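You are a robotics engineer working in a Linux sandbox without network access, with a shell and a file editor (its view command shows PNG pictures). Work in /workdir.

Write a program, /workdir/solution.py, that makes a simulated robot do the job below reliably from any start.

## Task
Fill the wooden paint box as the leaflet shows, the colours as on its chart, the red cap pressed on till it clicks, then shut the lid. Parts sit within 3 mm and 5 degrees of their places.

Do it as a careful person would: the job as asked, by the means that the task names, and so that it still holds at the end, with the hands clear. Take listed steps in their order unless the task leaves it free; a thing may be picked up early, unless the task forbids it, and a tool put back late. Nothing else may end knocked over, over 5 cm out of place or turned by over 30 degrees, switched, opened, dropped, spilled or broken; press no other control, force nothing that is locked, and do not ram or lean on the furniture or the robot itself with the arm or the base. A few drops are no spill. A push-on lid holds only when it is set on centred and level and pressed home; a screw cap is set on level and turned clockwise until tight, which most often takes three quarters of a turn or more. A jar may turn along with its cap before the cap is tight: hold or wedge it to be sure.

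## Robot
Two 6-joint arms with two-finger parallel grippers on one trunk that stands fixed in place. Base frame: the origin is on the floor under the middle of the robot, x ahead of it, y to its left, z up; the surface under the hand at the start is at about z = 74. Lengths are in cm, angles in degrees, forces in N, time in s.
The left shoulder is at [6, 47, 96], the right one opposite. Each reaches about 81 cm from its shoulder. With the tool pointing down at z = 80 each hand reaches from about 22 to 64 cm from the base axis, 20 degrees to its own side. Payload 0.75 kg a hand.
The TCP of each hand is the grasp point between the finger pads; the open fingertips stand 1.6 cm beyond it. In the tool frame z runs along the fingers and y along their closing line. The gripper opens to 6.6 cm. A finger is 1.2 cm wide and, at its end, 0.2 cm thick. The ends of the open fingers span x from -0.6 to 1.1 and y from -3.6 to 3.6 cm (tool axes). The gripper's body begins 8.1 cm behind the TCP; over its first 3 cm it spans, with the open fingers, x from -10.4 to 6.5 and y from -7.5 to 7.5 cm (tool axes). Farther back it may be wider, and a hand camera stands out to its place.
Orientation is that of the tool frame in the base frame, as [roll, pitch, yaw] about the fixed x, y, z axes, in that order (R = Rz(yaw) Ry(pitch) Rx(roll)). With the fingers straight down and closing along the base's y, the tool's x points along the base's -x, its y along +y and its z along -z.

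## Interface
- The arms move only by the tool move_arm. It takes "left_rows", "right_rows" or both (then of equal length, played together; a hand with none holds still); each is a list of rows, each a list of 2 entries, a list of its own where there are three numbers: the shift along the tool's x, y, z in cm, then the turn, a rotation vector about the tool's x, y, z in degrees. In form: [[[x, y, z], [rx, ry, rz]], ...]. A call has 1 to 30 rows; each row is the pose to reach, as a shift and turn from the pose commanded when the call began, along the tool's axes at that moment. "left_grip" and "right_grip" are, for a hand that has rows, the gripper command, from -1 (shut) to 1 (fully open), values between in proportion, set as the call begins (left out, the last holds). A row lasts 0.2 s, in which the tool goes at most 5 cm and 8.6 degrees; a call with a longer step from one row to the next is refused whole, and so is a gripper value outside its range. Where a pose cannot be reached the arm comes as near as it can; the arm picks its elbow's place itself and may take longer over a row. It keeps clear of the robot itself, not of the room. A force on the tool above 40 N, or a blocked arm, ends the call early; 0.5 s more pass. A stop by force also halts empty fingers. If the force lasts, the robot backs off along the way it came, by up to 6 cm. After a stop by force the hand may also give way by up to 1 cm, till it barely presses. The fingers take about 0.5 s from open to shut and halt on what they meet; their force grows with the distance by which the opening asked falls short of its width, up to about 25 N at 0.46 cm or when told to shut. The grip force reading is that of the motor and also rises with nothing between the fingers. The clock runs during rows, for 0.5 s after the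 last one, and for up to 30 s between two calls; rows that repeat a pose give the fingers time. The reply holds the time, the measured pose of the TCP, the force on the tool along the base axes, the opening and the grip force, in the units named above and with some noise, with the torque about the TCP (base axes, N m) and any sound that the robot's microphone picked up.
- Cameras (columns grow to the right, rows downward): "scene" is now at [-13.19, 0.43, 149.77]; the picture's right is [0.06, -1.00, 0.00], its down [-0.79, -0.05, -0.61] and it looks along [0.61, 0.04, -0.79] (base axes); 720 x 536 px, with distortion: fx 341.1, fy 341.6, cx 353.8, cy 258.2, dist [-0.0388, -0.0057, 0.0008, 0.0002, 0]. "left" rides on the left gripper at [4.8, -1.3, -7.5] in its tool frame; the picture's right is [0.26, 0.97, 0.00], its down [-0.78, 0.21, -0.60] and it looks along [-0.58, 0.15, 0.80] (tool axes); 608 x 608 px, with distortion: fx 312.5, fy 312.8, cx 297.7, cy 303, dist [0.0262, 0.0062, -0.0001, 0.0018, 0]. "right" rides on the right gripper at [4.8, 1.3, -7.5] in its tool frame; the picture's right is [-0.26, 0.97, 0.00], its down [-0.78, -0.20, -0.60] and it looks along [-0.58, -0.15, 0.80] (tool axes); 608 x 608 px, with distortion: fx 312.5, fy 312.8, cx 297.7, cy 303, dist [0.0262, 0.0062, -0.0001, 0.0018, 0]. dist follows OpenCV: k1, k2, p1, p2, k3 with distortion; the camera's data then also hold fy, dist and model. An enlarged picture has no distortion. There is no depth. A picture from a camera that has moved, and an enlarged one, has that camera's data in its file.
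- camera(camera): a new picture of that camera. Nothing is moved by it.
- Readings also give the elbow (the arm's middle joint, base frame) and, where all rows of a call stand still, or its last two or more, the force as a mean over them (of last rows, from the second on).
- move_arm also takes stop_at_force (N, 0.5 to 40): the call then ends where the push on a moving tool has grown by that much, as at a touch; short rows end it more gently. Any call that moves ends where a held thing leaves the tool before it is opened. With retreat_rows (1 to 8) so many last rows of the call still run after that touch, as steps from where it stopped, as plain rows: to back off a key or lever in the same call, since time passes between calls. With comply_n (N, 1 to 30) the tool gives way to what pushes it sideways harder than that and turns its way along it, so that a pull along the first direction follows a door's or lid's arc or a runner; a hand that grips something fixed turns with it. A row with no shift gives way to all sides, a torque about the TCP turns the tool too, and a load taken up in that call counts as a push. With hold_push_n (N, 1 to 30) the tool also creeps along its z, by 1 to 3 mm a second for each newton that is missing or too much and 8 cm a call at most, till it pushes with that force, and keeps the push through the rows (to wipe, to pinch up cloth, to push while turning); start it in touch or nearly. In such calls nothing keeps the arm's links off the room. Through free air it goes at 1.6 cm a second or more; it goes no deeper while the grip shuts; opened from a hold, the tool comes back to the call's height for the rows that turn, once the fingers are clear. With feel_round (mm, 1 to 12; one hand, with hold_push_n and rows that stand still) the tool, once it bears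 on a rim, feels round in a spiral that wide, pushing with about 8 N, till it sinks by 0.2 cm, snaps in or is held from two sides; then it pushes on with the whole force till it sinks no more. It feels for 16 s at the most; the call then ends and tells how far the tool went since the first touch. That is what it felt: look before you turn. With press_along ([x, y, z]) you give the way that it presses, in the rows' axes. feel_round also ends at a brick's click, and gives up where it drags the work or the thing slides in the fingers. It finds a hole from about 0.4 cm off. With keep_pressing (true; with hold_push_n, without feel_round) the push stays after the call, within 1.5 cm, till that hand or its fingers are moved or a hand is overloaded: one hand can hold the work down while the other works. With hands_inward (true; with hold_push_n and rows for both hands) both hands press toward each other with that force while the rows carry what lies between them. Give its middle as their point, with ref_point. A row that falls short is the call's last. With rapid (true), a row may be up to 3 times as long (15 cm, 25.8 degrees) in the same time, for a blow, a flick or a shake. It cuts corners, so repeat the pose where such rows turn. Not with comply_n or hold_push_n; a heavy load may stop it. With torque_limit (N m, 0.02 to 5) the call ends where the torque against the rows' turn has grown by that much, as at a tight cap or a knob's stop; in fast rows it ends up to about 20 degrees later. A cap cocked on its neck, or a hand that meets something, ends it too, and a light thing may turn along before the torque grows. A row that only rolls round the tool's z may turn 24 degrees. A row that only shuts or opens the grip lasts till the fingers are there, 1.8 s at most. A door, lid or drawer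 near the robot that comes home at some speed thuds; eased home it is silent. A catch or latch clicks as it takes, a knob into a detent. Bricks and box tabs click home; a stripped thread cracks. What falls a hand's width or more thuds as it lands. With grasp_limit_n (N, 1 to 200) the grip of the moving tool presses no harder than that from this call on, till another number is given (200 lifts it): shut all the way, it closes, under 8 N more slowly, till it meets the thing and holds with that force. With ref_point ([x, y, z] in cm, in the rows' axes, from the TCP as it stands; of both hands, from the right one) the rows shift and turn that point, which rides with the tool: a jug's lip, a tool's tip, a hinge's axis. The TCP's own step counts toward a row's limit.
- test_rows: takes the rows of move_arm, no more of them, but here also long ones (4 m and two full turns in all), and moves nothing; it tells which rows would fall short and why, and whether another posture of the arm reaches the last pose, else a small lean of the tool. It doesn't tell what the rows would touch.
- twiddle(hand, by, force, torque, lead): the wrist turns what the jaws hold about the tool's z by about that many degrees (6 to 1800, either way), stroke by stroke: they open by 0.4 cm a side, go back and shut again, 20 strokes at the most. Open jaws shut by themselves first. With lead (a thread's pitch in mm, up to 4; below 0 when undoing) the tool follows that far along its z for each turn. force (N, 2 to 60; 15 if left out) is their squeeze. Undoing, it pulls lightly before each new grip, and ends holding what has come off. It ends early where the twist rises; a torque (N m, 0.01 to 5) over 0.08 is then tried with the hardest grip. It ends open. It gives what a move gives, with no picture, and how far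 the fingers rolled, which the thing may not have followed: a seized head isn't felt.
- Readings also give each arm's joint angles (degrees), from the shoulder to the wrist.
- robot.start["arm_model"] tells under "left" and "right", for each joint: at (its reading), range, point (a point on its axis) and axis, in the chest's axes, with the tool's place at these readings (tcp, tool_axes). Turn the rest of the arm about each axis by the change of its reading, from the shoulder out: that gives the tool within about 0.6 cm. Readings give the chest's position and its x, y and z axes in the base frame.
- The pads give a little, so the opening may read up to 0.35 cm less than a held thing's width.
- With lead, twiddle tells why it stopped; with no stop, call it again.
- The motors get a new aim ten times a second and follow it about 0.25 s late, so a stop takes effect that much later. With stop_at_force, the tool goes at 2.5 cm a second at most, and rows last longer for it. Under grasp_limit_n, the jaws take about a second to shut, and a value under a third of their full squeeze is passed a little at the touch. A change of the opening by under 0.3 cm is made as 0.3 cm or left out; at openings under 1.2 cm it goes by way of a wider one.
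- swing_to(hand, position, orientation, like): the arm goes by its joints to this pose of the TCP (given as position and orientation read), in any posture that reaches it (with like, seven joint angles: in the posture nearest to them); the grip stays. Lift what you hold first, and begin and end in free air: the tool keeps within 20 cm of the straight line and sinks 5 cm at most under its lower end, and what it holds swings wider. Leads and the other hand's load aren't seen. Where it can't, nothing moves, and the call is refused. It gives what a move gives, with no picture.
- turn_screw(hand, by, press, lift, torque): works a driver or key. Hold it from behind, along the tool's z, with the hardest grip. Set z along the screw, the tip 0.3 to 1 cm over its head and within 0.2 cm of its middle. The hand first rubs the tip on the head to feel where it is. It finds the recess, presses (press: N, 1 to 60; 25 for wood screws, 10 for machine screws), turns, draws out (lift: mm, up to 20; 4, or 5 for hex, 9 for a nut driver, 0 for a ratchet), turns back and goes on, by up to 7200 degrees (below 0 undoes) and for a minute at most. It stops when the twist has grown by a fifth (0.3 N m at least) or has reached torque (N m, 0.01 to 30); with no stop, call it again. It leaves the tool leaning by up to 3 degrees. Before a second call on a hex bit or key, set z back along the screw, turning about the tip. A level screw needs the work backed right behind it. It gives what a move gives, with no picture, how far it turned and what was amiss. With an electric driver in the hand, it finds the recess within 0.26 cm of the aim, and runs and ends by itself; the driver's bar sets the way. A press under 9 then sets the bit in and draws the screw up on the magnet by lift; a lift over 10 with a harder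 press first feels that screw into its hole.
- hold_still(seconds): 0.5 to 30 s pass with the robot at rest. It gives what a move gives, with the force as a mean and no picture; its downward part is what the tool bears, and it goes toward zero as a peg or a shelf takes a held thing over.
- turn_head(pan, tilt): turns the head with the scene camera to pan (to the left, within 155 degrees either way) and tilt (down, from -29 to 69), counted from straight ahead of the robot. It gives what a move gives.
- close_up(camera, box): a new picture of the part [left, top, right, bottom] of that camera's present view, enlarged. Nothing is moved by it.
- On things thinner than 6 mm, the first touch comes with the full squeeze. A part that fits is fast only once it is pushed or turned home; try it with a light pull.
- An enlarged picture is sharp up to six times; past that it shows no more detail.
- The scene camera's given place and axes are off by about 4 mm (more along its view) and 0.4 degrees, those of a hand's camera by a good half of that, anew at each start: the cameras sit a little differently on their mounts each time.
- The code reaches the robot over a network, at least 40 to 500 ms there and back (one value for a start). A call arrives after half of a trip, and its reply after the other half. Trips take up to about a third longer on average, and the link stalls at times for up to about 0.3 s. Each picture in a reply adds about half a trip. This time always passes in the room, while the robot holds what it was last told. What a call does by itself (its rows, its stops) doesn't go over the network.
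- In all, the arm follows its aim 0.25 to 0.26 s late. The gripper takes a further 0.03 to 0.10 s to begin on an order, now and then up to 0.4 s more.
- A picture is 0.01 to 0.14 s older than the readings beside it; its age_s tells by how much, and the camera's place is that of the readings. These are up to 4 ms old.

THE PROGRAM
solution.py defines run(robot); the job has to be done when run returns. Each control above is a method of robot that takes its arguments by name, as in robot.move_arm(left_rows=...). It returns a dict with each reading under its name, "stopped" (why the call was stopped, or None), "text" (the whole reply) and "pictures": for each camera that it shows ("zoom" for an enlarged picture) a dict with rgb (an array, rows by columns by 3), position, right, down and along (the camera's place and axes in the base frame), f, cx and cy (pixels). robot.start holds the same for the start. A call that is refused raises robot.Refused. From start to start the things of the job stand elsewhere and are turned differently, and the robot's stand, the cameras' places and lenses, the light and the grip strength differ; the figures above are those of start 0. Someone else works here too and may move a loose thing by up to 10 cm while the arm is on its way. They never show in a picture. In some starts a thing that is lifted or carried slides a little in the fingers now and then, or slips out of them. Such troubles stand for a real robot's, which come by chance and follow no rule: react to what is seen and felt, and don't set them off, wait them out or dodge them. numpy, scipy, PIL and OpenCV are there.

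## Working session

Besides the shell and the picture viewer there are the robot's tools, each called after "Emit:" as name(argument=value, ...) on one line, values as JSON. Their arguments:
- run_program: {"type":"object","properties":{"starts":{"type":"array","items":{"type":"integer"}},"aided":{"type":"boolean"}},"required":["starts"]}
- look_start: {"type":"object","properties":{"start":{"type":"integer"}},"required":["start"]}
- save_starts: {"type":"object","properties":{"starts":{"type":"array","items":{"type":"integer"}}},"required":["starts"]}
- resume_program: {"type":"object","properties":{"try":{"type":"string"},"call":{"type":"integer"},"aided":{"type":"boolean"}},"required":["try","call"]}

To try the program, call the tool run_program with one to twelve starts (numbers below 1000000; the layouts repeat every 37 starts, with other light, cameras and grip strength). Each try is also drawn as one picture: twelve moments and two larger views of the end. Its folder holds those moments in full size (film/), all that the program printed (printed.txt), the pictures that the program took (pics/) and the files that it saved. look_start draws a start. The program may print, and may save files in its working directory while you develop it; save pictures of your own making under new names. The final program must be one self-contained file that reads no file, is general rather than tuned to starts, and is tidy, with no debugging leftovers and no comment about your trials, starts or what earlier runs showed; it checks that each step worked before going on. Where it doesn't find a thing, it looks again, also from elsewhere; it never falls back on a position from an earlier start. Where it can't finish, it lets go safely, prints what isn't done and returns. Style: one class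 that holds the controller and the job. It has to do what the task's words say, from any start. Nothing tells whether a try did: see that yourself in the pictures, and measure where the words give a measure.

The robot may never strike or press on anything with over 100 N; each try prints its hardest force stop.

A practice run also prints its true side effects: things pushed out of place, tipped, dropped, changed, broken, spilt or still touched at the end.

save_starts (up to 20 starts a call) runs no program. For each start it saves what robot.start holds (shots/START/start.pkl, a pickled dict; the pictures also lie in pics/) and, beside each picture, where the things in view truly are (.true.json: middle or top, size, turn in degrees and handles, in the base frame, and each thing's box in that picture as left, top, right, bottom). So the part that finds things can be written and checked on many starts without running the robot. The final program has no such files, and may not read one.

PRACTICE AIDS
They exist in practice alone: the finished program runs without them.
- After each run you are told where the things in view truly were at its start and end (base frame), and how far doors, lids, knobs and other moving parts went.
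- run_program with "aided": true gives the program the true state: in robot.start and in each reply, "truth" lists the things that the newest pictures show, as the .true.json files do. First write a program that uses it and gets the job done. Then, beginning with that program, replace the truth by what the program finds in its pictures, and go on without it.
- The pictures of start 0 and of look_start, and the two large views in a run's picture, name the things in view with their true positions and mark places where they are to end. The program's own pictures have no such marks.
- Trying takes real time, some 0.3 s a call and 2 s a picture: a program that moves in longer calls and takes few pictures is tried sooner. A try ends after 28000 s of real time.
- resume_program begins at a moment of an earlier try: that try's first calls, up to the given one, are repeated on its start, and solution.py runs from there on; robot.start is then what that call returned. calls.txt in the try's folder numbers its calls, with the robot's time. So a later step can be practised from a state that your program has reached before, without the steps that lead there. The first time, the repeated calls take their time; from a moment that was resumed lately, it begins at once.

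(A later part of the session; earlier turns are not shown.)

```bash
cd /workdir; cat src/60_job.py | sed -n 770,1090p; cat exp/common.py exp/full.py
```

```text
        self.move(hand, raised(self.tool(hand), 1.2), 0.4)
        self.move(hand, drawn_in(hand, raised(self.tool(hand), 2.5)), opening=FULL_OPENING)

    def set_down(self, hand, place):
        """Puts the held part down on the table or on the box."""
        arm, box = self.arms[hand], self.box
        size = PARTS[arm.load].size
        self.travel(hand, raised(place @ arm.grasp, 2), TABLE + 4)
        view = self.look_at(hand, place, size, 3.5)
        self.sight_load(hand, view)
        if self.over_box(place):
            self.require_box(hand, view, view.tool @ inv(arm.grasp), size)
            place = self.box @ inv(box) @ place
        self.settle(hand, raised(place @ arm.grasp, 0.6), 0.2, 2)
        self.move(hand, raised(place @ arm.grasp, -0.3), 0.3)
        self.let_go(hand, 0.5)

    def enter(self, hand, corner):
        """Lowers a corner of the held part into its place, pushes it to its stop, sinks it and levels the part.

        Tells whether the part went all the way down.
        """
        arm, name = self.arms[hand], self.arms[hand].load
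        bite, play, full = PARTS[name].bite, PARTS[name].play, depth_of(name)
        way, low, stop = way_of(name, corner), low_corner(name, corner), play + 0.07

        def tool(*stage):
            return self.box @ entry(name, corner, *stage) @ arm.grasp

        def glide(first, last, rows):
            """Goes between two stages of shift, depth, share of the tilt, sideways and downward push."""
            stages = np.linspace(first, last, rows)
            self.play(hand, [tool(*stage[:3]) for stage in stages],
                      [side * self.box[:3, :3] @ way - down * Z for side, down in stages[:, 3:]])
            return inv(self.box @ seat_of(name)) @ self.tool(hand) @ inv(arm.grasp)

        self.travel(hand, tool(-0.3, -1.6), TABLE + 4)
        self.sight_pocket(hand)
        self.settle(hand, tool(-0.3, -0.3), 0.15, 3)
        self.note('stage', name, hand, 'over', corner)
        self.move(hand, tool(-0.3, bite), 0.2)
        self.settle(hand, tool(-0.3, bite), 0.1, 3)
        self.note('stage', name, hand, 'settled', corner)
        for push in (0.9, 1.8):
            glide((-0.15, bite, 1, push / 3, 0), (stop, bite + 0.05, 1, push, 0.5), 3)
            self.note('stage', name, hand, 'pushed', corner)
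            off = glide((stop, bite + 0.15, 1, push, 1), (stop, full, 1, push, 4), 4)
            self.note('stage', name, hand, 'sunk', corner)
            miss = carry(off, low) - low
            if miss[2] < 0.25:
                off = glide((stop, full, 0.9, 0.9, 4), (play, full, 0, 0.3, 4), 8)
                self.note('stage', name, hand, 'seat', corner)
                break
            if (miss * np.sign(way)).max() > stop + 0.25:
                break
        if miss[2] >= 0.25 or off[2, 3] > full / 2 + 0.05:
            return False
        self.box = self.box @ pose(off[:3, 3] * (1, 1, 0) - play * way)
        if play > 0.1:
            self.settle(hand, tool(0, full - 0.3, 0), 0.08)
            glide((0, full - 0.1, 0, 0, 0), (0, full, 0, 0, 2), 2)
        return True

    def insert(self, hand):
        """Puts the held part into its place, with another corner first if it doesn't go in."""
        arm, name = self.arms[hand], self.arms[hand].load
        options = self.corners(hand, name, arm.grasp)
        options = [corner for cost, corner in options if cost <= options[0][0] + 5]
        self.clicked &= name != 'cap'
        for turns in (0, 0, 1, 2):
            if self.enter(hand, options[(turns + self.setbacks) % len(options)]):
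                if name == 'cap':
                    self.press(hand, self.tool(hand), 24)
                elif name in COLOURS and width_in(PARTS[name], arm.grasp) < 3:
                    # Between two pans the fingers have room to open only near the top.
                    self.move(hand, raised(self.tool(hand), 0.3), 0.15)
                    self.note('stage', name, hand, 'lifted', options[0])
                return self.let_go(hand, 0.25)
            arm.trim[:] = 0
            self.move(hand, raised(self.tool(hand), 1.8), 0.6)
        raise RuntimeError(f'the {name} does not go into its place')

    def press(self, hand, T, most):
        """Presses down ever harder from a pose, till the cap clicks."""
        for force in range(6, most + 1, 6):
            if self.clicked or self.play(hand, [T] * 3, [(less - force) * Z for less in (4, 2, 0)]):
                break
            self.note('press', 'cap', force, show(inv(T) @ self.tool(hand)), self.state[hand + '_contact_force'])

    def press_cap(self):
        """Presses the cap on with the shut fingertips."""
        cap, costs = PARTS['cap'], self.hold_costs('cap')
        side, azimuth, lean = np.unravel_index(costs.argmin(), costs.shape)
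        hand, axes = HANDS[side], self.box @ grasp_of(cap, cap.azimuths[azimuth], LEANS[lean])
        self.park(HANDS[1 - side])
        self.travel(hand, tips_at(carry(self.box @ seat_of('cap'), (cap.size[2] + 3) * Z), axes), opening=FULL_OPENING)
        self.require_box(hand, self.look(hand), self.box @ seat_of('cap'), cap.size)
        top = tips_at(carry(self.box @ seat_of('cap'), cap.size[2] * Z), axes)
        self.grip(hand, 0, grasp_limit_n=200)
        self.settle(hand, raised(top, 1))
        self.move(hand, top, 0.4)
        self.press(hand, top, 36)
        self.move(hand, drawn_in(hand, raised(top, 3)), 1.0)

    def sits(self, view, name, least):
        """Whether a picture shows a part in its place, with at least this share of its edges, rather than askew."""
        part, seat = PARTS[name], self.box @ seat_of(name)
        snug, *loose = (fit(view, seat, self.part_model(name, seat), leeway(part, *offs)) for offs in (
            ((0.04 + part.play, 0.08, 0.05), 0.4, 0.5), (0.1 + part.play, 3, 1.5), (0.15 + part.play, 10, 2)))
        found = max([snug] + [other for other in loose if other.met > snug.met + 0.1], key=lambda option: option.met)
        self.note('seated', name, view, found, seat)
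        self.note('snug', name, 'snug %.2f loose %.2f discord %.2f' % (snug.met, found.met, discord(view, part, seat)), show(inv(seat) @ found.pose))
        return found.met > least and misfit(name, inv(seat) @ found.pose) < 0.22

    def seated(self, name, hand=None):
        """Looks whether a part sits in its place, with the given hand's camera or from a hand brought over it."""
        seat, size = self.box @ seat_of(name), PARTS[name].size
        if norm(self.poses[name][:3, 3] - seat[:3, 3]) > 1.5:
            return False
        hand = hand or self.overlook(carry(seat, hull_points(np.add(size, (5, 5, 0)))))
        if hand is None:
            raise RuntimeError(f'the place of the {name} is out of sight')
        view = self.look_at(hand, seat, size, 3.5)
        self.require_box(hand, view, self.poses[name], size)
        return self.sits(view, name, 0.52)

    def free_hands(self):
        """Lifts the hands clear, and puts back whatever they still hold."""
        for hand, arm in self.arms.items():
            if self.tool(hand)[2, 3] < DECK + 5:
                arm.trim[:] = 0
                self.move(hand, drawn_in(hand, raised(self.tool(hand), 3)), 1.0)
        for hand, arm in self.arms.items():
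            if arm.load:
                self.find_box()
                self.set_down(hand, self.poses[arm.load])

    def advance(self, name):
        """Takes a part one step on: into the box, or to a spot on the way. Tells whether it is in."""
        if self.seated(name):
            return True
        plan = self.approach(name)
        self.take(name, plan.hand, plan.grasp)
        if plan.place is not None:
            self.set_down(plan.hand, plan.place)
            return False
        self.insert(plan.hand)
        return self.seated(name, plan.hand)

    def put_in(self, name):
        """Takes a part to its place in the box, and starts anew from wherever it is after a setback."""
        known, self.setbacks = name in self.poses, 0
        for _ in range(ATTEMPTS):
            try:
                if not known:
                    self.free_hands()
                    self.find_box()
                    self.fetch_box(3.5)
                    known = self.locate(name)
                if not known:
                    break
                if self.advance(name):
                    if name == 'cap' and not self.clicked:
                        self.press_cap()
                    self.placed.append(name)
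                    del self.poses[name]
                    return
            except RuntimeError as setback:
                print(f'Trying again: {setback}.')
                self.note('ERR', name, setback)
                known, self.setbacks = False, self.setbacks + 1
        raise RuntimeError(f'the {name} could not be put in' if name in self.poses else f'the {name} is not to be seen')

    # Shutting the lid.

    def lid_stroke(self, box, angle):
        """The hand, and its poses in the box's frame, that best take the lid down by its tab."""
        fingers, body = gripper_points(TAB_WIDTH)
        points = np.vstack([fingers[fingers[:, 2] < 0], body])
        best = Record(ease=0, hand=None)
        for hand, azimuth, first, last in product(HANDS, (270, 90), range(15, 80, 5), range(20, 50, 5)):
            def hold(a):
                return tab_hold(a, azimuth, np.interp(a, (0, 60, LID_OPEN), (last, (first + last) / 2, first)))

            ease = np.inf
            for a in np.linspace(angle, 0, 7):
                T = box @ hold(a)
                q = self.angles(hand, T)
                ease = min(ease, slack(q))
                if ease <= best.ease:
                    break
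                near = np.vstack([carry(T, points), forearm_points(hand, q)])
                ease = min(ease, 25 * gap(near, [plinth()] + box_blocks(box, a)))
            if ease > best.ease:
                angles = np.r_[np.arange(angle, 10, -2), np.arange(min(angle, 10), -1.1, -0.4)]
                best = Record(ease=ease, hand=hand, angles=angles, holds=[hold(a) for a in angles])
        return best

    def sight_lid(self, view, angles, off):
        """Measures the lid's angle, and by it the box's pose; tells whether the lid was seen near one of the angles."""
        tries = [(self.box @ lid_frame(angle), np.vstack([freedom(inv(lid_frame(angle)), (off, off, off / 3), (0, 0, 5 * off)),
                                                          freedom(np.eye(4), 0, (2, 0, 0))])) for angle in angles]
        found = best_fit(view, lid_edges, tries, 0.85)
        self.note('box', 'lid', view, found, tries[0][0])
        if found.met < 0.5:
            return False
        self.lid = np.degrees(np.arctan2(-found.pose[2, 1], found.pose[2, 2]))
        self.box = found.pose @ inv(lid_frame(self.lid))
        return True

    def find_lid(self):
        """Finds how far the lid is open; it stands high as long as the deck shows."""
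        try:
            self.find_box()
            angles, off = np.arange(28, LID_OPEN + 1, 4), 0.05
        except RuntimeError:
            angles, off = np.arange(0, 45, 4), 0.4
        view = self.look('scene', carry(self.box, hull_points((BOX_LENGTH + 3, BOX_WIDTH + 10, BOX_WIDTH))))
        if not self.sight_lid(view, angles, off):
            self.lid = np.clip(self.lid, angles[1], angles[-1])
        self.note('lid', 'angle', self.lid, show(self.box))

    def lower_lid(self, force):
        """Pinches the lid's tab lightly, so that it can turn between the fingers, and eases the lid home."""
        stroke = self.lid_stroke(self.box, self.lid)
        if stroke.hand is None:
            raise RuntimeError('the lid is out of reach')
        hand, first = stroke.hand, stroke.holds[0]
        self.travel(hand, self.box @ first @ pose(-3.5 * Z), opening=FULL_OPENING)
        if not self.sight_lid(self.look(hand), [self.lid], 0.25):
            raise RuntimeError('the lid is not where it was')
        poses = [self.box @ hold for hold in stroke.holds]
        self.settle(hand, poses[0] @ pose(-1.8 * Z), 0.2)
        self.move(hand, poses[0], 0.4)
        self.settle(hand, poses[0])
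        self.grip(hand, 0, grasp_limit_n=force)
        self.note('tab', hand, stroke.ease, self.opening(hand))
        for done in range(0, len(poses), 15):
            if abs(self.opening(hand) - TAB_WIDTH) > 0.4 or self.play(hand, poses[done:done + 15]):
                break
            self.note('lid', hand, show(inv(poses[done:done + 15][-1]) @ self.tool(hand)), self.opening(hand))
            self.lid = max(stroke.angles[done:done + 15][-1], 0)
        self.move(hand, self.tool(hand))
        self.grip(hand, TAB_WIDTH + 2)
        self.move(hand, self.tool(hand) @ pose(-3.5 * Z), 1.0)

    def shut_lid(self):
        """Lowers the lid till it is seen to be shut."""
        for attempt in range(ATTEMPTS):
            try:
                self.lower_lid(min(10 + 4 * attempt, 22))
            except RuntimeError as setback:
                print(f'Trying again: {setback}.')
            self.find_lid()
            if self.lid < 2:
                return
        raise RuntimeError('the lid does not shut')

    # The job.

    def prepare(self):
        """Learns the room and the arms, finds the parts and brings the box within reach."""
        self.find_box()
        self.survey_room()
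        self.note('room', 'box', show(self.box), vars(self.room))
        for hand in HANDS:
            self.calibrate(hand)
        self.survey(ORDER)
        self.note('survey', 'missing', [name for name in ORDER if name not in self.poses])
        self.home = self.best_place()
        self.fetch_box(1.5)
        self.survey(ORDER)
        self.note('survey', 'missing', [name for name in ORDER if name not in self.poses])

    def review(self):
        """Looks the box over, and takes the parts that don't seem to sit in it off the list."""
        self.find_box()
        view = self.look('scene', carry(self.box, hull_points((BOX_LENGTH + 1, BOX_WIDTH + 1, 2))))
        for name in list(self.placed):
            if not (name == 'pot' and 'cap' in self.placed or self.sits(view, name, 0.65)):
                self.placed.remove(name)
                self.poses[name] = self.box @ seat_of(name)

    def fill(self):
        """Puts in the parts that aren't in the box yet, in the leaflet's order."""
        for name in ORDER:
            if name not in self.placed and (name != 'cap' or 'pot' in self.placed):
                try:
                    self.put_in(name)
                except RuntimeError as failure:
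                    print(f'Left for now: {failure}.')
                    self.free_hands()
                self.note('done', name)

    def work(self):
        """Does the job; if it can't be finished, lets go and tells what is left."""
        try:
            self.prepare()
            self.note('done', 'ready')
            self.fill()
            self.review()
            self.fill()
            if len(self.placed) == len(ORDER):
                self.find_box()
                self.shut_lid()
        except RuntimeError as failure:
            print(f'Stopped: {failure}.')
        try:
            self.free_hands()
            for hand in HANDS:
                self.park(hand)
        except RuntimeError as failure:
            print(f'The hands could not be cleared: {failure}.')
        left = [f'putting in the {name}' for name in ORDER if name not in self.placed]
        left += ['hearing the cap click'] * (not self.clicked) + ['shutting the lid'] * int(self.lid >= 2)
        print(f'Not done: {", ".join(left)}.' if left else 'The paint box is filled and shut.')


def run(robot):
    PaintBoxJob(robot).work()

import pickle, time, base64, zlib
np.set_printoptions(precision=2,suppress=True,linewidth=200)
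def show(T): return f"{T[:3,3]} {np.round(rotvec(T),1)}"
class J(PaintBoxJob):
    n=0
    def truth(s,name):
        t=[t for t in s.state.get('truth',[]) if name in t['name']]
        return t[0] if t else None
    def t(s): return s.state['clock']
    def dump(s,f):
        pickle.dump({k:v for k,v in vars(s).items() if k not in('robot','state','lenses','log')},open(f,'wb'))
    def say(s,*a):
        open('log.txt','a').write(f"{s.t():6.1f} #{s.n} "+' '.join(str(x) for x in a)+'\n')
    def call(s,control,**a):
        r=PaintBoxJob.call(s,control,**a); s.n+=1
        if r.get('stopped'): s.say('STOP',control,r['stopped'])
        for l in r['text'].split(chr(10)):
            if 'heard' in l: s.say('SOUND',l)
            elif not l.startswith(('left_','right_','chest','head','clock')) and control not in ('camera','close_up') and 'joints allow' not in l and l.strip(): s.say('TEXT',l[:200])
        return r
    def send(s,hand,aims,opening=None,**o):
        q0=s.angles(hand); a0=backward(hand,s.arms[hand].aim)
        try: return PaintBoxJob.send(s,hand,aims,opening,**o)
        finally:
            import sys
            f=sys._getframe(1); who=[]
            for _ in range(4): who.append(f.f_code.co_name); f=f.f_back
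            pickle.dump((s.n,hand,who,q0,a0,[backward(hand,T) for T in aims[-4:]],s.angles(hand),s.arms[hand].load,s.state[hand+'_contact_force']),open('moves.pkl','ab'))
    def note(s,kind,name,*a):
        if kind in('sight','load','box','seated'):
            view,f,guess=a; d=inv(guess)@f.pose
            s.say(kind,name,show(d),'met %.2f n %d'%(f.met,f.count),'disc %.2f'%discord(view,PARTS[name],f.pose) if name in PARTS else '', 'tilt %.0f'%tilt_of(f.pose) if tilt_of(f.pose)>8 else '')
            pickle.dump((kind,name,{k:v for k,v in vars(view).items() if k not in('image','hidden')},guess,f.pose,s.box,list(s.placed),{h:s.opening(h) for h in HANDS}),open('notes.pkl','ab'))
            im=view.image.clip(0,255).astype(np.uint8)[...,::-1].copy()
            if hasattr(f,'edges'):
                for p,h in zip(pixels(view,carry(f.pose,f.edges[:,:3])),f.hit): cv2.circle(im,tuple(int(x) for x in np.rint(p*8)),10,(0,255,0) if h else (0,0,255),-1,cv2.LINE_AA,3)
            cv2.imwrite(f'n{s.n:04d}_{kind}_{name}.jpg',im)
        elif kind=='stage':
            hand,what,corner=a; T=inv(s.box)@s.tool(hand)@inv(s.arms[hand].grasp); d=inv(seat_of(name))@T
            low=low_corner(name,corner)
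            s.say(what,name,corner,'corner',carry(d,low)-low-[0,0,depth_of(name)],'rot',np.round(rotvec(d),1),'F',s.state[hand+'_contact_force'],'w',s.opening(hand),'q',s.angles(hand).round(0),'trim',s.arms[hand].trim)
        elif kind=='plan':
            p=a[0]; g=p.grasp; s.say('PLAN',name,p.hand,'az %.0f lean %.0f'%(np.degrees(np.arctan2(g[1,1],g[0,1]))+90,-np.degrees(np.arcsin(g[2,0]))),'cost %.1f'%p.cost,'stage',None if p.place is None else p.place[:2,3])
        elif kind=='merit':
            for n in name:
                o=sorted((o for o in a[0] if o[1]==n),key=lambda o:-o[0])[:3]
                if o and o[0][0]<.75: s.say(kind,n,*['%.2f %s tilt %.0f |'%(m,f.spot,tilt_of(f.pose)) for m,_,f in o])
        elif kind=='done': s.dump(f'state_{s.n}_{name}.pkl')
        elif kind=='grip': s.say(kind,name,show(a[0]))
        else: s.say(kind,name,*a)
def resumed(robot,blob):
    st=dict(robot.start); pics={}
    for c in ('scene','left','right'): r=robot.camera(camera=c); pics[c]=r['pictures'][c]
    st.update(r); st['pictures']=pics
    class R:
        start=st
        def __getattr__(s,k): return getattr(robot,k)
    j=J(R()); vars(j).update(pickle.loads(zlib.decompress(base64.b64decode(blob))))
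    return j
def run(robot):
    J(robot).work()
```

```bash
cd /workdir; for s in 153 161 168 172 173 181; do echo "=== $s"; ls runs/034_start$s | head -8 | tr '\n' ' '; echo; grep -E "ERR|STOP|TEXT|SOUND|got box|lid angle|missing" runs/034_start$s/log.txt | cut -c1-190; tail -1 runs/034_start$s/log.txt | cut -c1-100; done
```

```text
=== 153
calls.txt film film.png log.txt moves.pkl n0064_box_box.jpg n0103_sight_yellow.jpg n0106_sight_yellow.jpg 
 110.1 #61 survey missing []
 183.1 #91 got box [44.22 -0.98 75.7 ] [ -0.   -0.  -94.8] [44.   -0.62 75.7 ] [ -0.  -0. -95.]
 183.1 #99 survey missing []
 614.6 #366 got box [44.08  1.31 75.7 ] [  -0.    -0.  -106.5] [44.    0.96 75.7 ] [  -0.   -0. -110.]
 980.9 #613 SOUND heard: snap
1147.5 #724 STOP move_arm stopped in row 4 (left hand): the held thing left the tool; the commanded pose is now the measured one
1147.5 #724 TEXT stopped in row 4 (left hand): the held thing left the tool; the commanded pose is now the measured one
1148.5 #725 SOUND heard: thud
1157.6 #733 lid angle 0.4019066018174247 [44.53  1.25 75.07] [  -0.   -0. -107.]
1157.6 #733 lid angle 0.4019066018174247 [44.53  1.25 75.07] [  -0.   -0. -107.]
=== 161
calls.txt film film.png log.txt moves.pkl n0063_box_box.jpg n0089_sight_yellow.jpg n0092_sight_yellow.jpg 
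 114.3 #60 survey missing []
 176.4 #77 got box [42.96 -3.75 75.7 ] [ -0.   -0.  -93.9] [43.33 -4.1  75.7 ] [ -0.  -0. -95.]
 176.4 #85 survey missing []
1018.6 #647 SOUND heard: snap
1169.9 #741 STOP move_arm stopped in row 2 (right hand): the held thing left the tool; the commanded pose is now the measured one
1169.9 #741 SOUND heard: thud
1169.9 #741 TEXT stopped in row 2 (right hand): the held thing left the tool; the commanded pose is now the measured one
1180.8 #750 lid angle 0.324059980640084 [42.38 -3.28 75.82] [ -0.   -0.  -95.2]
1180.8 #750 lid angle 0.324059980640084 [42.38 -3.28 75.82] [ -0.   -0.  -95.2]
=== 168
calls.txt film film.png log.txt moves.pkl n0065_box_box.jpg n0100_sight_yellow.jpg n0103_sight_yellow.jpg 
 126.0 #62 survey missing ['red']
 208.4 #89 got box [39.89  1.68 75.7 ] [ -0.   -0.  -95.7] [39.5   1.99 75.7 ] [ -0.  -0. -95.]
 208.4 #97 survey missing []
1190.5 #677 SOUND heard: snap
1388.1 #782 lid angle 0.3041508699701007 [39.64  2.64 75.56] [  0.    0.  -97.5]
1388.1 #782 lid angle 0.3041508699701007 [39.64  2.64 75.56] [  0.    0.  -97.5]
=== 172
calls.txt film film.png log.txt moves.pkl n0063_box_box.jpg n0088_sight_yellow.jpg n0091_sight_yellow.jpg 
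 120.2 #60 survey missing []
 186.7 #77 got box [44.    0.18 75.7 ] [ -0.   -0.  -95.5] [44.33  0.11 75.7 ] [ -0.  -0. -95.]
 186.7 #85 survey missing []
 670.3 #360 TEXT right hand out of reach, approached as far as the arm can: row 1 (row 1: the arm would meet the other arm; short by 0.3 cm and 0.0 degrees)
 695.3 #374 got box [44.38 -3.4  75.7 ] [ -0.   -0.  -94.9] [44.33 -2.89 75.7 ] [ -0.  -0. -95.]
1116.9 #624 SOUND heard: snap
1340.3 #742 lid angle -0.2607613283071484 [42.97 -2.72 76.76] [ -0.   -0.  -97.9]
1340.3 #742 lid angle -0.2607613283071484 [42.97 -2.72 76.76] [ -0.   -0.  -97.9]
=== 173
calls.txt film film.png log.txt moves.pkl n0065_box_box.jpg n0098_sight_yellow.jpg n0101_sight_yellow.jpg 
 105.4 #61 survey missing ['vial']
 174.6 #86 got box [44.37 -2.3  75.7 ] [ -0.  -0. -96.] [44.33 -2.01 75.7 ] [ -0.  -0. -95.]
 174.6 #94 survey missing []
 562.9 #373 ERR teal the teal does not go into its place
 658.9 #447 ERR teal the teal does not go into its place
1118.4 #782 SOUND heard: snap
1325.1 #914 lid angle -0.1532467982349044 [42.64 -1.68 76.29] [ -0.   -0.  -96.1]
1325.1 #914 lid angle -0.1532467982349044 [42.64 -1.68 76.29] [ -0.   -0.  -96.1]
=== 181
calls.txt film film.png log.txt moves.pkl n0063_box_box.jpg n0085_box_box.jpg n0106_box_box.jpg 
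 118.9 #60 survey missing ['vial']
 183.6 #76 STOP move_arm stopped in row 2 (left hand): the held thing left the tool; the commanded pose is now the measured one
 183.6 #76 TEXT stopped in row 2 (left hand): the held thing left the tool; the commanded pose is now the measured one
 194.7 #82 got box [50.33 -0.95 75.7 ] [  0.    0.  159.7] [48.    0.42 75.7 ] [  -0.   -0. -110.]
 233.3 #103 got box [50.15 -0.07 75.7 ] [  -0.    -0.  -146.5] [48.    0.42 75.7 ] [  -0.   -0. -110.]
 268.4 #121 got box [48.72  0.43 75.7 ] [  -0.    -0.  -111.7] [48.    0.42 75.7 ] [  -0.   -0. -110.]
 268.4 #129 survey missing []
1158.3 #617 got box [48.63 -3.92 75.7 ] [ -0.   -0.  -96.3] [48.   -3.66 75.7 ] [ -0.  -0. -95.]
1309.0 #702 SOUND heard: snap
1337.3 #720 ERR vial the fingers did not get round the vial
1573.1 #835 lid angle 0.24466987109393115 [48.93 -4.31 75.03] [ -0.   -0.  -96.1]
1573.1 #835 lid angle 0.24466987109393115 [48.93 -4.31 75.03] [ -0.   -0.  -96.1]
```

```bash
cd /workdir; cat src/00_head.py src/30_models.py
```

```text
"""Fills the wooden paint box as its leaflet shows, and shuts the lid.

Lengths are in cm and angles in degrees. A pose is a 4 x 4 matrix. The box's frame lies in the
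middle of its deck, x to the right as seen from the front, y toward the hinge. A part's frame lies
in the middle of its underside, with the axes that the box has once the part is in its pocket.
"""
from copy import copy
from itertools import product
from types import SimpleNamespace as Record

import cv2
import numpy as np
from scipy.optimize import least_squares
from scipy.spatial.transform import Rotation

X, Y, Z = np.eye(3)
ATTEMPTS = 8
DETOUR = 3.0

# The arms.
SHOULDER = {'left': np.array([6., 47., 96.]), 'right': np.array([6., -47., 96.])}
SENSE = {'left': -1, 'right': 1}
UPPER_ARM, ELBOW_OFFSET, FOREARM, HAND = 30.0, 5.96, 30.0, 19.97
JOINT_RANGE = np.array([[-120, 120], [-100, 69], [22, 172], [-120, 120], [12, 122], [-170, 170]])
STIFFNESS = np.array([4300, 26500, 22700, 1000, 3700, 1000])
MOST_TRIM = np.array([6, 2, 2, 7, 3, 7])
FULL_OPENING = 6.6
TIP = np.array([0.25, 0, 1.6])
HANDS = ('left', 'right')
ERROR_SPREAD = np.repeat([1.5, 1, 1, 4, 4, 5, 0.7, 0.4, 0.15, 0.3], [1, 1, 1, 1, 1, 1, 3, 3, 3, 3])
PLINTH_FRONT, PLINTH_TOP = 19.4, 85.4
EASY_REACH = 58.0
STRETCHED = 50.0

# The box.
TABLE, BOARD = 74.0, 74.8
BENCH_MIDDLE = np.array([45., 0., TABLE])
BOX_LENGTH, BOX_WIDTH, BOX_HEIGHT = 27.0, 15.0, 1.7
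DECK = TABLE + BOX_HEIGHT
POCKET_DEPTH, NECK_HEIGHT = 0.8, 0.5
LID_OPEN, LID_DEPTH = 112.0, 2.5
TAB, TAB_WIDTH = (0, -15.9, 1.1), 3.2
COLOURS = ['yellow', 'orange', 'red', 'pink', 'purple', 'blue',
           'teal', 'green', 'beige', 'brown', 'grey', 'black']
ORDER = COLOURS + ['pot', 'pad', 'dish', 'cap', 'vial', 'brush']
POCKETS = {name: (-11.3 + 2.9 * (i % 6), 4.35 - 5.3 * (i // 6), 2.5, 3.9)
           for i, name in enumerate(COLOURS)}
POCKETS.update(dish=(9.1, 4.35, 6.7, 3.9), pad=(11.2, -0.95, 2.7, 3.9), pot=(7.0, -0.95, 3.3, 3.3),
               vial=(9.0, -5.55, 6.4, 1.95), brush=(-4.5, -5.55, 15.8, 1.35))
FINGER_RECESS = (-4.5, -5.55, 3.6, 3.1)


def lid_frame(angle):
    """The lid's frame in the box's: on the hinge, y toward the back of the shut lid, z its top."""
    return pose((0, BOX_WIDTH / 2, 0), turn(X, -angle))


def pocket_outlines():
    """Corners of the straight-sided pockets."""
    shapes = {name: rectangle(*POCKETS[name]) for name in POCKETS if name not in ('pot', 'brush')}
    a, b, c, d = rectangle(*POCKETS['brush'])
    e, f, g, h = rectangle(*FINGER_RECESS)
    shapes['brush'] = [a, (e[0], a[1]), e, f, (f[0], a[1]), b, c, (g[0], c[1]), g, h, (h[0], c[1]), d]
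    return shapes


def deck_edges(eye, filled=(), step=0.25):
    """The edges of the box's lower half that show from the eye, but for the filled pockets' rims."""
    edges = [outline(corners, 0, 1, step=step) for name, corners in pocket_outlines().items()
             if name not in filled]
    if 'pot' not in filled:
        edges.append(ring(*POCKETS['pot'][:2], 0, POCKETS['pot'][2] / 2, 1, int(10 / step)))
    rim = outline(rectangle(0, 0, BOX_LENGTH, BOX_WIDTH), 0, -1, step=step)
    edges = np.vstack(edges + [rim[rim[:, 1] < BOX_WIDTH / 2 - 0.1]])
    lid = lid_frame(LID_OPEN) @ pose((0, -BOX_WIDTH / 2, 0))
    return edges[~behind(edges[:, :3], eye, lid, (BOX_LENGTH, BOX_WIDTH, LID_DEPTH), 0.1)]


def box_blocks(box, angle=LID_OPEN):
    """The box's lower half and its lid as blocks."""
    return [(box @ pose((0, 0, -BOX_HEIGHT)), (BOX_LENGTH, BOX_WIDTH, BOX_HEIGHT)),
            (box @ lid_frame(angle) @ pose((0, -BOX_WIDTH / 2, 0)), (BOX_LENGTH, BOX_WIDTH + 0.6, LID_DEPTH))]


def lid_walls(box, angle):
    """The hollow lid as blocks: its panel, its front wall and its side walls."""
    lid = box @ lid_frame(angle) @ pose((0, -BOX_WIDTH / 2, 0))
    sides = [(lid @ pose((side * BOX_LENGTH / 2, 0, 0)), (1.6, BOX_WIDTH, LID_DEPTH)) for side in (-1, 1)]
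    return sides + [(lid @ pose((0, 0, LID_DEPTH - 0.8)), (BOX_LENGTH, BOX_WIDTH, 1.2)),
                    (lid @ pose((0, -BOX_WIDTH / 2 - 0.2, 0)), (BOX_LENGTH, 2.0, LID_DEPTH))]


def tab_hold(angle, azimuth, lean):
    """The tool's pose in the box's frame that pinches the lid's tab, the wrist leaning to the front."""
    R = leaning(azimuth, lean if azimuth == 270 else -lean)
    return tips_at(carry(lid_frame(angle), TAB), R) @ pose(0.55 * Z)


def plinth():
    """The block that the arms stand on, with the margin that the robot keeps from it."""
    return pose((PLINTH_FRONT - 40, 0, PLINTH_TOP - 20)), (80, 200, 20)


def finger_section(back, opening, side):
    """Corners of a finger's cross-section this far behind its tip, in the tool frame."""
    inner, outer = opening / 2 + 0.09 * back, opening / 2 + 0.14 + 0.44 * back
    low, high = TIP[0] - 0.5 - 0.35 * back, TIP[0] + 0.5 + 0.2 * back
    return np.array([[x, side * y, TIP[2] - back] for x, y in ((low, inner), (high, inner), (high, outer), (low, outer))])


def finger_edges(eye):
    """The outline of the open fingers' ends as the hand's camera sees it."""
    edges = []
    for side in (-1, 1):
        tip, root = finger_section(0, FULL_OPENING, side), finger_section(3.2, FULL_OPENING, side)
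        edges += [line(tip[2], root[2], step=0.1), line(tip[0], root[0], step=0.1), line(tip[0], tip[1], step=0.05)]
    return np.vstack(edges)


def gripper_points(opening):
    """Points on the fingers and points on the gripper's body, in the tool frame."""
    sections = [finger_section(back, opening, side) for side in (-1, 1) for back in (0, 0.4, 0.8, 1.3, 2, 3, 4.5, 6.5)]
    fingers = np.vstack(sections + [(s + np.roll(s, 1, 0)) / 2 for s in sections])

    def grid(xs, ys, zs):
        return np.stack(np.meshgrid(xs, ys, zs), -1).reshape(-1, 3)

    return fingers, np.vstack([grid(np.linspace(-3.3, 3.3, 5), np.linspace(-7.5, 7.5, 7), [-8.1, -9.6, -11]),
                               grid([-10.4, -8, -5.5], [-2.5, 0, 2.5], [-10, -13, -15.5]),
                               grid([4, 6.5], [-2.6, 0, 2.6], [-7, -9.5]),
                               grid([-3.5, 3.5], [-3.5, 0, 3.5], [-13.5, -16, -18.5, -21, -23.5])])


def finger_shapes(tool, opening):
    """The corners of the convex pieces that the fingers are made of."""
    shapes = []
    for side in (-1, 1):
        shapes.append(np.vstack([finger_section(back, opening, side) for back in (0, 7.5)]))
        shapes.append([[x, side * (opening / 2 + y), z] for x in (-1, 2.3) for y in (1.2, 4) for z in (-3.4, -6)])
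    return [carry(tool, shape) for shape in shapes]


def mask_of(view, shapes):
    """Where convex shapes hide the picture."""
    mask = np.zeros(view.image.shape[:2], np.float32)
    for points in shapes:
        hull = cv2.convexHull(pixels(view, points).astype(np.float32))
        cv2.fillConvexPoly(mask, np.rint(hull).astype(np.int32), 1.0)
    return cv2.dilate(mask, np.ones((2 * int(1 + view.focal[0] / 300) + 1,) * 2, np.uint8))


def pinches():
    """Where the fingers can take hold of the empty box: the tips' place, the azimuths, the span."""
    sites = [((POCKETS[name][0], POCKETS[name][1]), (90, -90), 3.3) for name in COLOURS[1:5] + COLOURS[7:11]]
    sites += [((-11.575, y), (90, -90), 3.85) for y in (4.35, -0.95)]
    return sites + [((POCKETS[name][0], -5.2), (0, 180), 4.6) for name in COLOURS[6:] + ['pad']]


def tips_at(point, R):
    """The tool's pose with these axes that has its fingertips at the point."""
    return pose(point, R) @ pose(-TIP)
```

```bash
cd /workdir; for s in 153 161 168 172 173 181; do echo "=== $s"; grep -E " (tab|lid) |STOP|SOUND" runs/034_start$s/log.txt | tail -12 | cut -c1-170; done; for s in 144 145 147 157; do echo "=== $s"; grep -E " (tab|lid) |STOP|SOUND" runs/033_start$s/log.txt | tail -12 | cut -c1-170; done
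```

```text
=== 153
 980.9 #613 SOUND heard: snap
1128.0 #714 box lid [ 0.05 -0.04  0.12] [-0.3 -0.7 -0.3] met 0.83 n 194  tilt 112
1137.8 #721 tab left 12.941009676714724 3.17
1142.0 #722 lid left [-0.17  0.07  0.07] [-0.1 -0.4 -0.1] 3.1
1145.6 #723 lid left [-0.41  0.16  0.1 ] [ 0.2 -0.6 -0.2] 3.0
1147.5 #724 STOP move_arm stopped in row 4 (left hand): the held thing left the tool; the commanded pose is now the measured one
1148.5 #725 SOUND heard: thud
1157.6 #733 box lid [-0.18  0.31 -0.62] [-0.4 -0.  -0.5] met 0.76 n 604  
1157.6 #733 lid angle 0.4019066018174247 [44.53  1.25 75.07] [  -0.   -0. -107.]
=== 161
1018.6 #647 SOUND heard: snap
1143.3 #729 box lid [ 0.   -0.1   0.38] [ 0.9 -0.1 -0. ] met 0.61 n 141  tilt 111
1153.6 #736 tab right 12.941009676714632 3.18
1157.3 #737 lid right [-0.05 -0.05 -0.05] [-0.2 -0.2 -0. ] 3.18
1161.0 #738 lid right [-0.05 -0.02 -0.03] [ 0.  -0.3 -0.4] 3.18
1164.7 #739 lid right [ 0.21  0.01 -0.33] [-0.1  0.1 -0.2] 3.18
1168.4 #740 lid right [ 0.3   0.02 -0.31] [ 0.1 -0.1 -0.2] 3.15
1169.9 #741 STOP move_arm stopped in row 2 (right hand): the held thing left the tool; the commanded pose is now the measured one
1169.9 #741 SOUND heard: thud
1180.8 #750 box lid [-0.06 -0.45  0.17] [-0.3 -0.  -0.1] met 0.78 n 547  
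1180.8 #750 lid angle 0.324059980640084 [42.38 -3.28 75.82] [ -0.   -0.  -95.2]
=== 168
1190.5 #677 SOUND heard: snap
1345.0 #761 box lid [-0.07 -0.05  0.07] [0.4 0.3 0.1] met 0.70 n 257  tilt 112
1356.9 #768 tab left 13.448054673111168 3.2
1360.8 #769 lid left [ 0.06 -0.15 -0.06] [ 0.1 -0.3  0.7] 3.2
1364.8 #770 lid left [ 0.24 -0.25  0.03] [ 0.4 -0.3  0.6] 3.2
1368.6 #771 lid left [ 0.04 -0.31 -0.21] [ 0.6 -0.1  0.1] 3.2
1372.6 #772 lid left [-0.03 -0.29 -0.44] [ 0.6 -0.1 -0.1] 3.2
1376.5 #773 lid left [ 0.03 -0.3  -0.35] [ 0.5 -0.   0. ] 3.2
1378.2 #774 lid left [ 0.06 -0.29 -0.3 ] [0.4 0.  0.1] 3.2
1388.1 #782 box lid [ 0.05  0.02 -0.16] [-0.3  0.   0.3] met 0.80 n 571  
1388.1 #782 lid angle 0.3041508699701007 [39.64  2.64 75.56] [  0.    0.  -97.5]
=== 172
1116.9 #624 SOUND heard: snap
1295.6 #719 box lid [ 0.03 -0.22  0.22] [-0.5  0.3  0.1] met 0.68 n 227  tilt 113
1309.4 #728 tab right 14.733562806770953 3.19
1313.2 #729 lid right [-0.09  0.01  0.17] [-0.  -0.1  0.1] 3.19
1317.1 #730 lid right [0.01 0.04 0.18] [-0.1 -0.2 -0.2] 3.19
1320.9 #731 lid right [-0.24  0.05 -0.06] [-0.5 -0.2  0.1] 3.17
1324.8 #732 lid right [-0.1   0.05 -0.17] [-0.2 -0.2 -0.1] 3.19
1328.6 #733 lid right [-0.07  0.05 -0.15] [-0.2 -0.  -0.1] 3.19
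1330.2 #734 lid right [-0.28  0.06 -0.37] [-0.2 -0.1 -0.1] 3.19
1340.3 #742 box lid [ 0.1  -0.94  0.94] [ 0.3 -0.   0. ] met 0.82 n 586  
1340.3 #742 lid angle -0.2607613283071484 [42.97 -2.72 76.76] [ -0.   -0.  -97.9]
=== 173
1118.4 #782 SOUND heard: snap
1285.0 #890 box lid [-0.03 -0.09  0.18] [ 0.7 -0.1 -0. ] met 0.89 n 333  tilt 111
1296.6 #900 tab right 15.146164101701494 3.19
1300.2 #901 lid right [-0.18  0.02  0.23] [ 0.1 -0.1  0.1] 3.19
1303.8 #902 lid right [-0.15  0.08  0.07] [-0.1 -0.   0.1] 3.17
1307.4 #903 lid right [-0.38  0.07 -0.09] [ 0.1 -0.3  0.1] 3.19
1311.0 #904 lid right [-0.4   0.05 -0.2 ] [-0.4 -0.2  0.3] 3.19
1314.6 #905 lid right [-0.29  0.09 -0.16] [ 0.  -0.   0.5] 3.19
1316.1 #906 lid right [-0.21  0.08 -0.07] [-0.3 -0.1  0. ] 3.19
1325.1 #914 box lid [ 0.06 -0.48  0.57] [ 0.2  0.  -0.3] met 0.83 n 591  
1325.1 #914 lid angle -0.1532467982349044 [42.64 -1.68 76.29] [ -0.   -0.  -96.1]
=== 181
 183.6 #76 STOP move_arm stopped in row 2 (left hand): the held thing left the tool; the commanded pose is now the measured one
1309.0 #702 SOUND heard: snap
1528.1 #813 box lid [ 0.07  0.09 -0.12] [ 0.3 -0.4 -0.2] met 0.74 n 171  tilt 112
1541.0 #821 tab right 7.969613467314332 3.18
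1544.9 #822 lid right [-0.07  0.04  0.15] [ 0.1 -0.4  0.3] 3.18
1548.8 #823 lid right [0.14 0.08 0.13] [-0.1 -0.4  0.1] 3.18
1552.8 #824 lid right [0.03 0.03 0.06] [-0.1 -0.4  0.5] 3.18
1556.7 #825 lid right [-0.06  0.   -0.05] [-0.2 -0.3  0.3] 3.18
1560.6 #826 lid right [-0.05  0.   -0.11] [-0.5 -0.6  0.4] 3.18
1562.3 #827 lid right [-0.12  0.01 -0.22] [-0.3 -0.7  0.3] 3.18
1573.1 #835 box lid [-0.04  0.61 -0.63] [-0.2  0.  -0.1] met 0.84 n 599  
1573.1 #835 lid angle 0.24466987109393115 [48.93 -4.31 75.03] [ -0.   -0.  -96.1]
=== 144
1060.2 #595 SOUND heard: snap
1221.3 #686 box lid [ 0.08  0.12 -0.13] [ 0.  -0.1 -0. ] met 0.82 n 372  tilt 112
1232.9 #693 tab left 9.823201946627663 3.19
1236.8 #694 lid left [ 0.07 -0.02 -0.03] [ 0.   0.1 -0.1] 3.2
1240.6 #695 lid left [ 0.01 -0.02  0.12] [ 0.4  0.2 -0.2] 3.18
1244.5 #696 lid left [ 0.18 -0.   -0.1 ] [ 0.1  0.4 -0. ] 3.19
1248.3 #697 lid left [ 0.06 -0.01 -0.05] [ 0.   0.3 -0. ] 3.2
1251.4 #698 lid left [ 0.31  0.   -0.48] [0.1 0.3 0. ] 3.19
1264.5 #704 box lid [-0.16  0.49 -0.39] [-0.3 -0.   0.2] met 0.70 n 555  
1264.5 #704 lid angle 0.34439321496170644 [48.07  1.71 75.24] [   0.     0.  -106.9]
=== 145
1364.1 #883 box lid [-0.05  0.48 -0.03] [ 2.4 -0.   0.1] met 0.62 n 296  
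1371.3 #886 tab right 9.324461803259187 0.0
1380.2 #891 box lid [-0.24  0.24 -0.05] [-54.9   0.1  -0.2] met 0.72 n 516  tilt 55
1380.2 #891 lid angle 54.863586785690956 [39.12 -8.58 75.33] [  0.   0. -93.]
1389.5 #894 box lid [-0.12  0.86  0.82] [ 3.1 -0.2  0.1] met 0.88 n 320  tilt 52
1400.5 #902 tab right 13.139505707574095 3.2
1404.2 #903 lid right [0.69 0.18 0.85] [-0.5  1.1 -0.1] 3.2
1407.9 #904 SOUND heard: thud
1407.9 #904 lid right [-0.1  -0.06  0.71] [-0.5  0.5  0.1] 3.17
1411.2 #905 lid right [-0.43 -0.04  0.42] [-0.5  0.1  0.3] 3.1
1421.5 #910 box lid [-0.07  0.6   0.48] [-0.3 -0.   0.6] met 0.79 n 565  
1421.5 #910 lid angle 0.3492114309311964 [40.88 -8.58 75.58] [  0.    0.  -92.2]
=== 147
1177.9 #773 SOUND heard: snap
1282.0 #847 box lid [ 0.01 -0.09  0.13] [0.5 0.  0. ] met 0.78 n 297  tilt 111
1292.1 #855 tab right 22.74724870659873 3.19
1295.7 #856 lid right [-0.17  0.04  0.19] [0.2 0.1 0. ] 3.19
1299.3 #857 lid right [-0.21  0.03  0.19] [0.4 0.1 0.4] 3.19
1303.1 #858 lid right [-0.1   0.05 -0.05] [0.4 0.1 0.1] 3.18
1306.7 #859 lid right [ 0.02  0.16 -0.01] [ 0.1 -0.   0.4] 3.19
1309.5 #860 lid right [-0.23  0.16 -0.28] [ 0.1 -0.4  0. ] 3.19
1317.8 #865 box lid [ 0.01 -0.06  0.02] [ 0.1  0.  -0.4] met 0.77 n 553  
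1317.8 #865 lid angle -0.05454598959718316 [ 44.16 -13.45  75.76] [  0.    0.  -93.4]
=== 157
1122.7 #731 SOUND heard: snap
1235.5 #808 box lid [-0.03  0.05  0.04] [ 0.2 -0.2 -0.1] met 0.88 n 390  tilt 112
1245.2 #815 tab right 13.448054673111201 3.19
1248.9 #816 lid right [-0.42  0.01  0.2 ] [ 0.3 -0.3  0.3] 3.18
1252.5 #817 lid right [-0.44 -0.01 -0.02] [0.2 0.  0.4] 3.19
1256.2 #818 lid right [ 0.01  0.06 -0.1 ] [-0.   0.3 -0. ] 3.19
1259.9 #819 lid right [-0.02  0.15 -0.08] [0.1 0.2 0.2] 3.19
1262.8 #820 lid right [-0.25  0.17 -0.37] [ 0.3 -0.2  0.2] 3.19
1272.2 #825 box lid [ 0.02  0.26 -0.32] [-0.4 -0.  -0.5] met 0.77 n 554  
1272.2 #825 lid angle 0.3932033784548345 [39.72 -9.26 75.32] [ -0.   -0.  -95.4]
```

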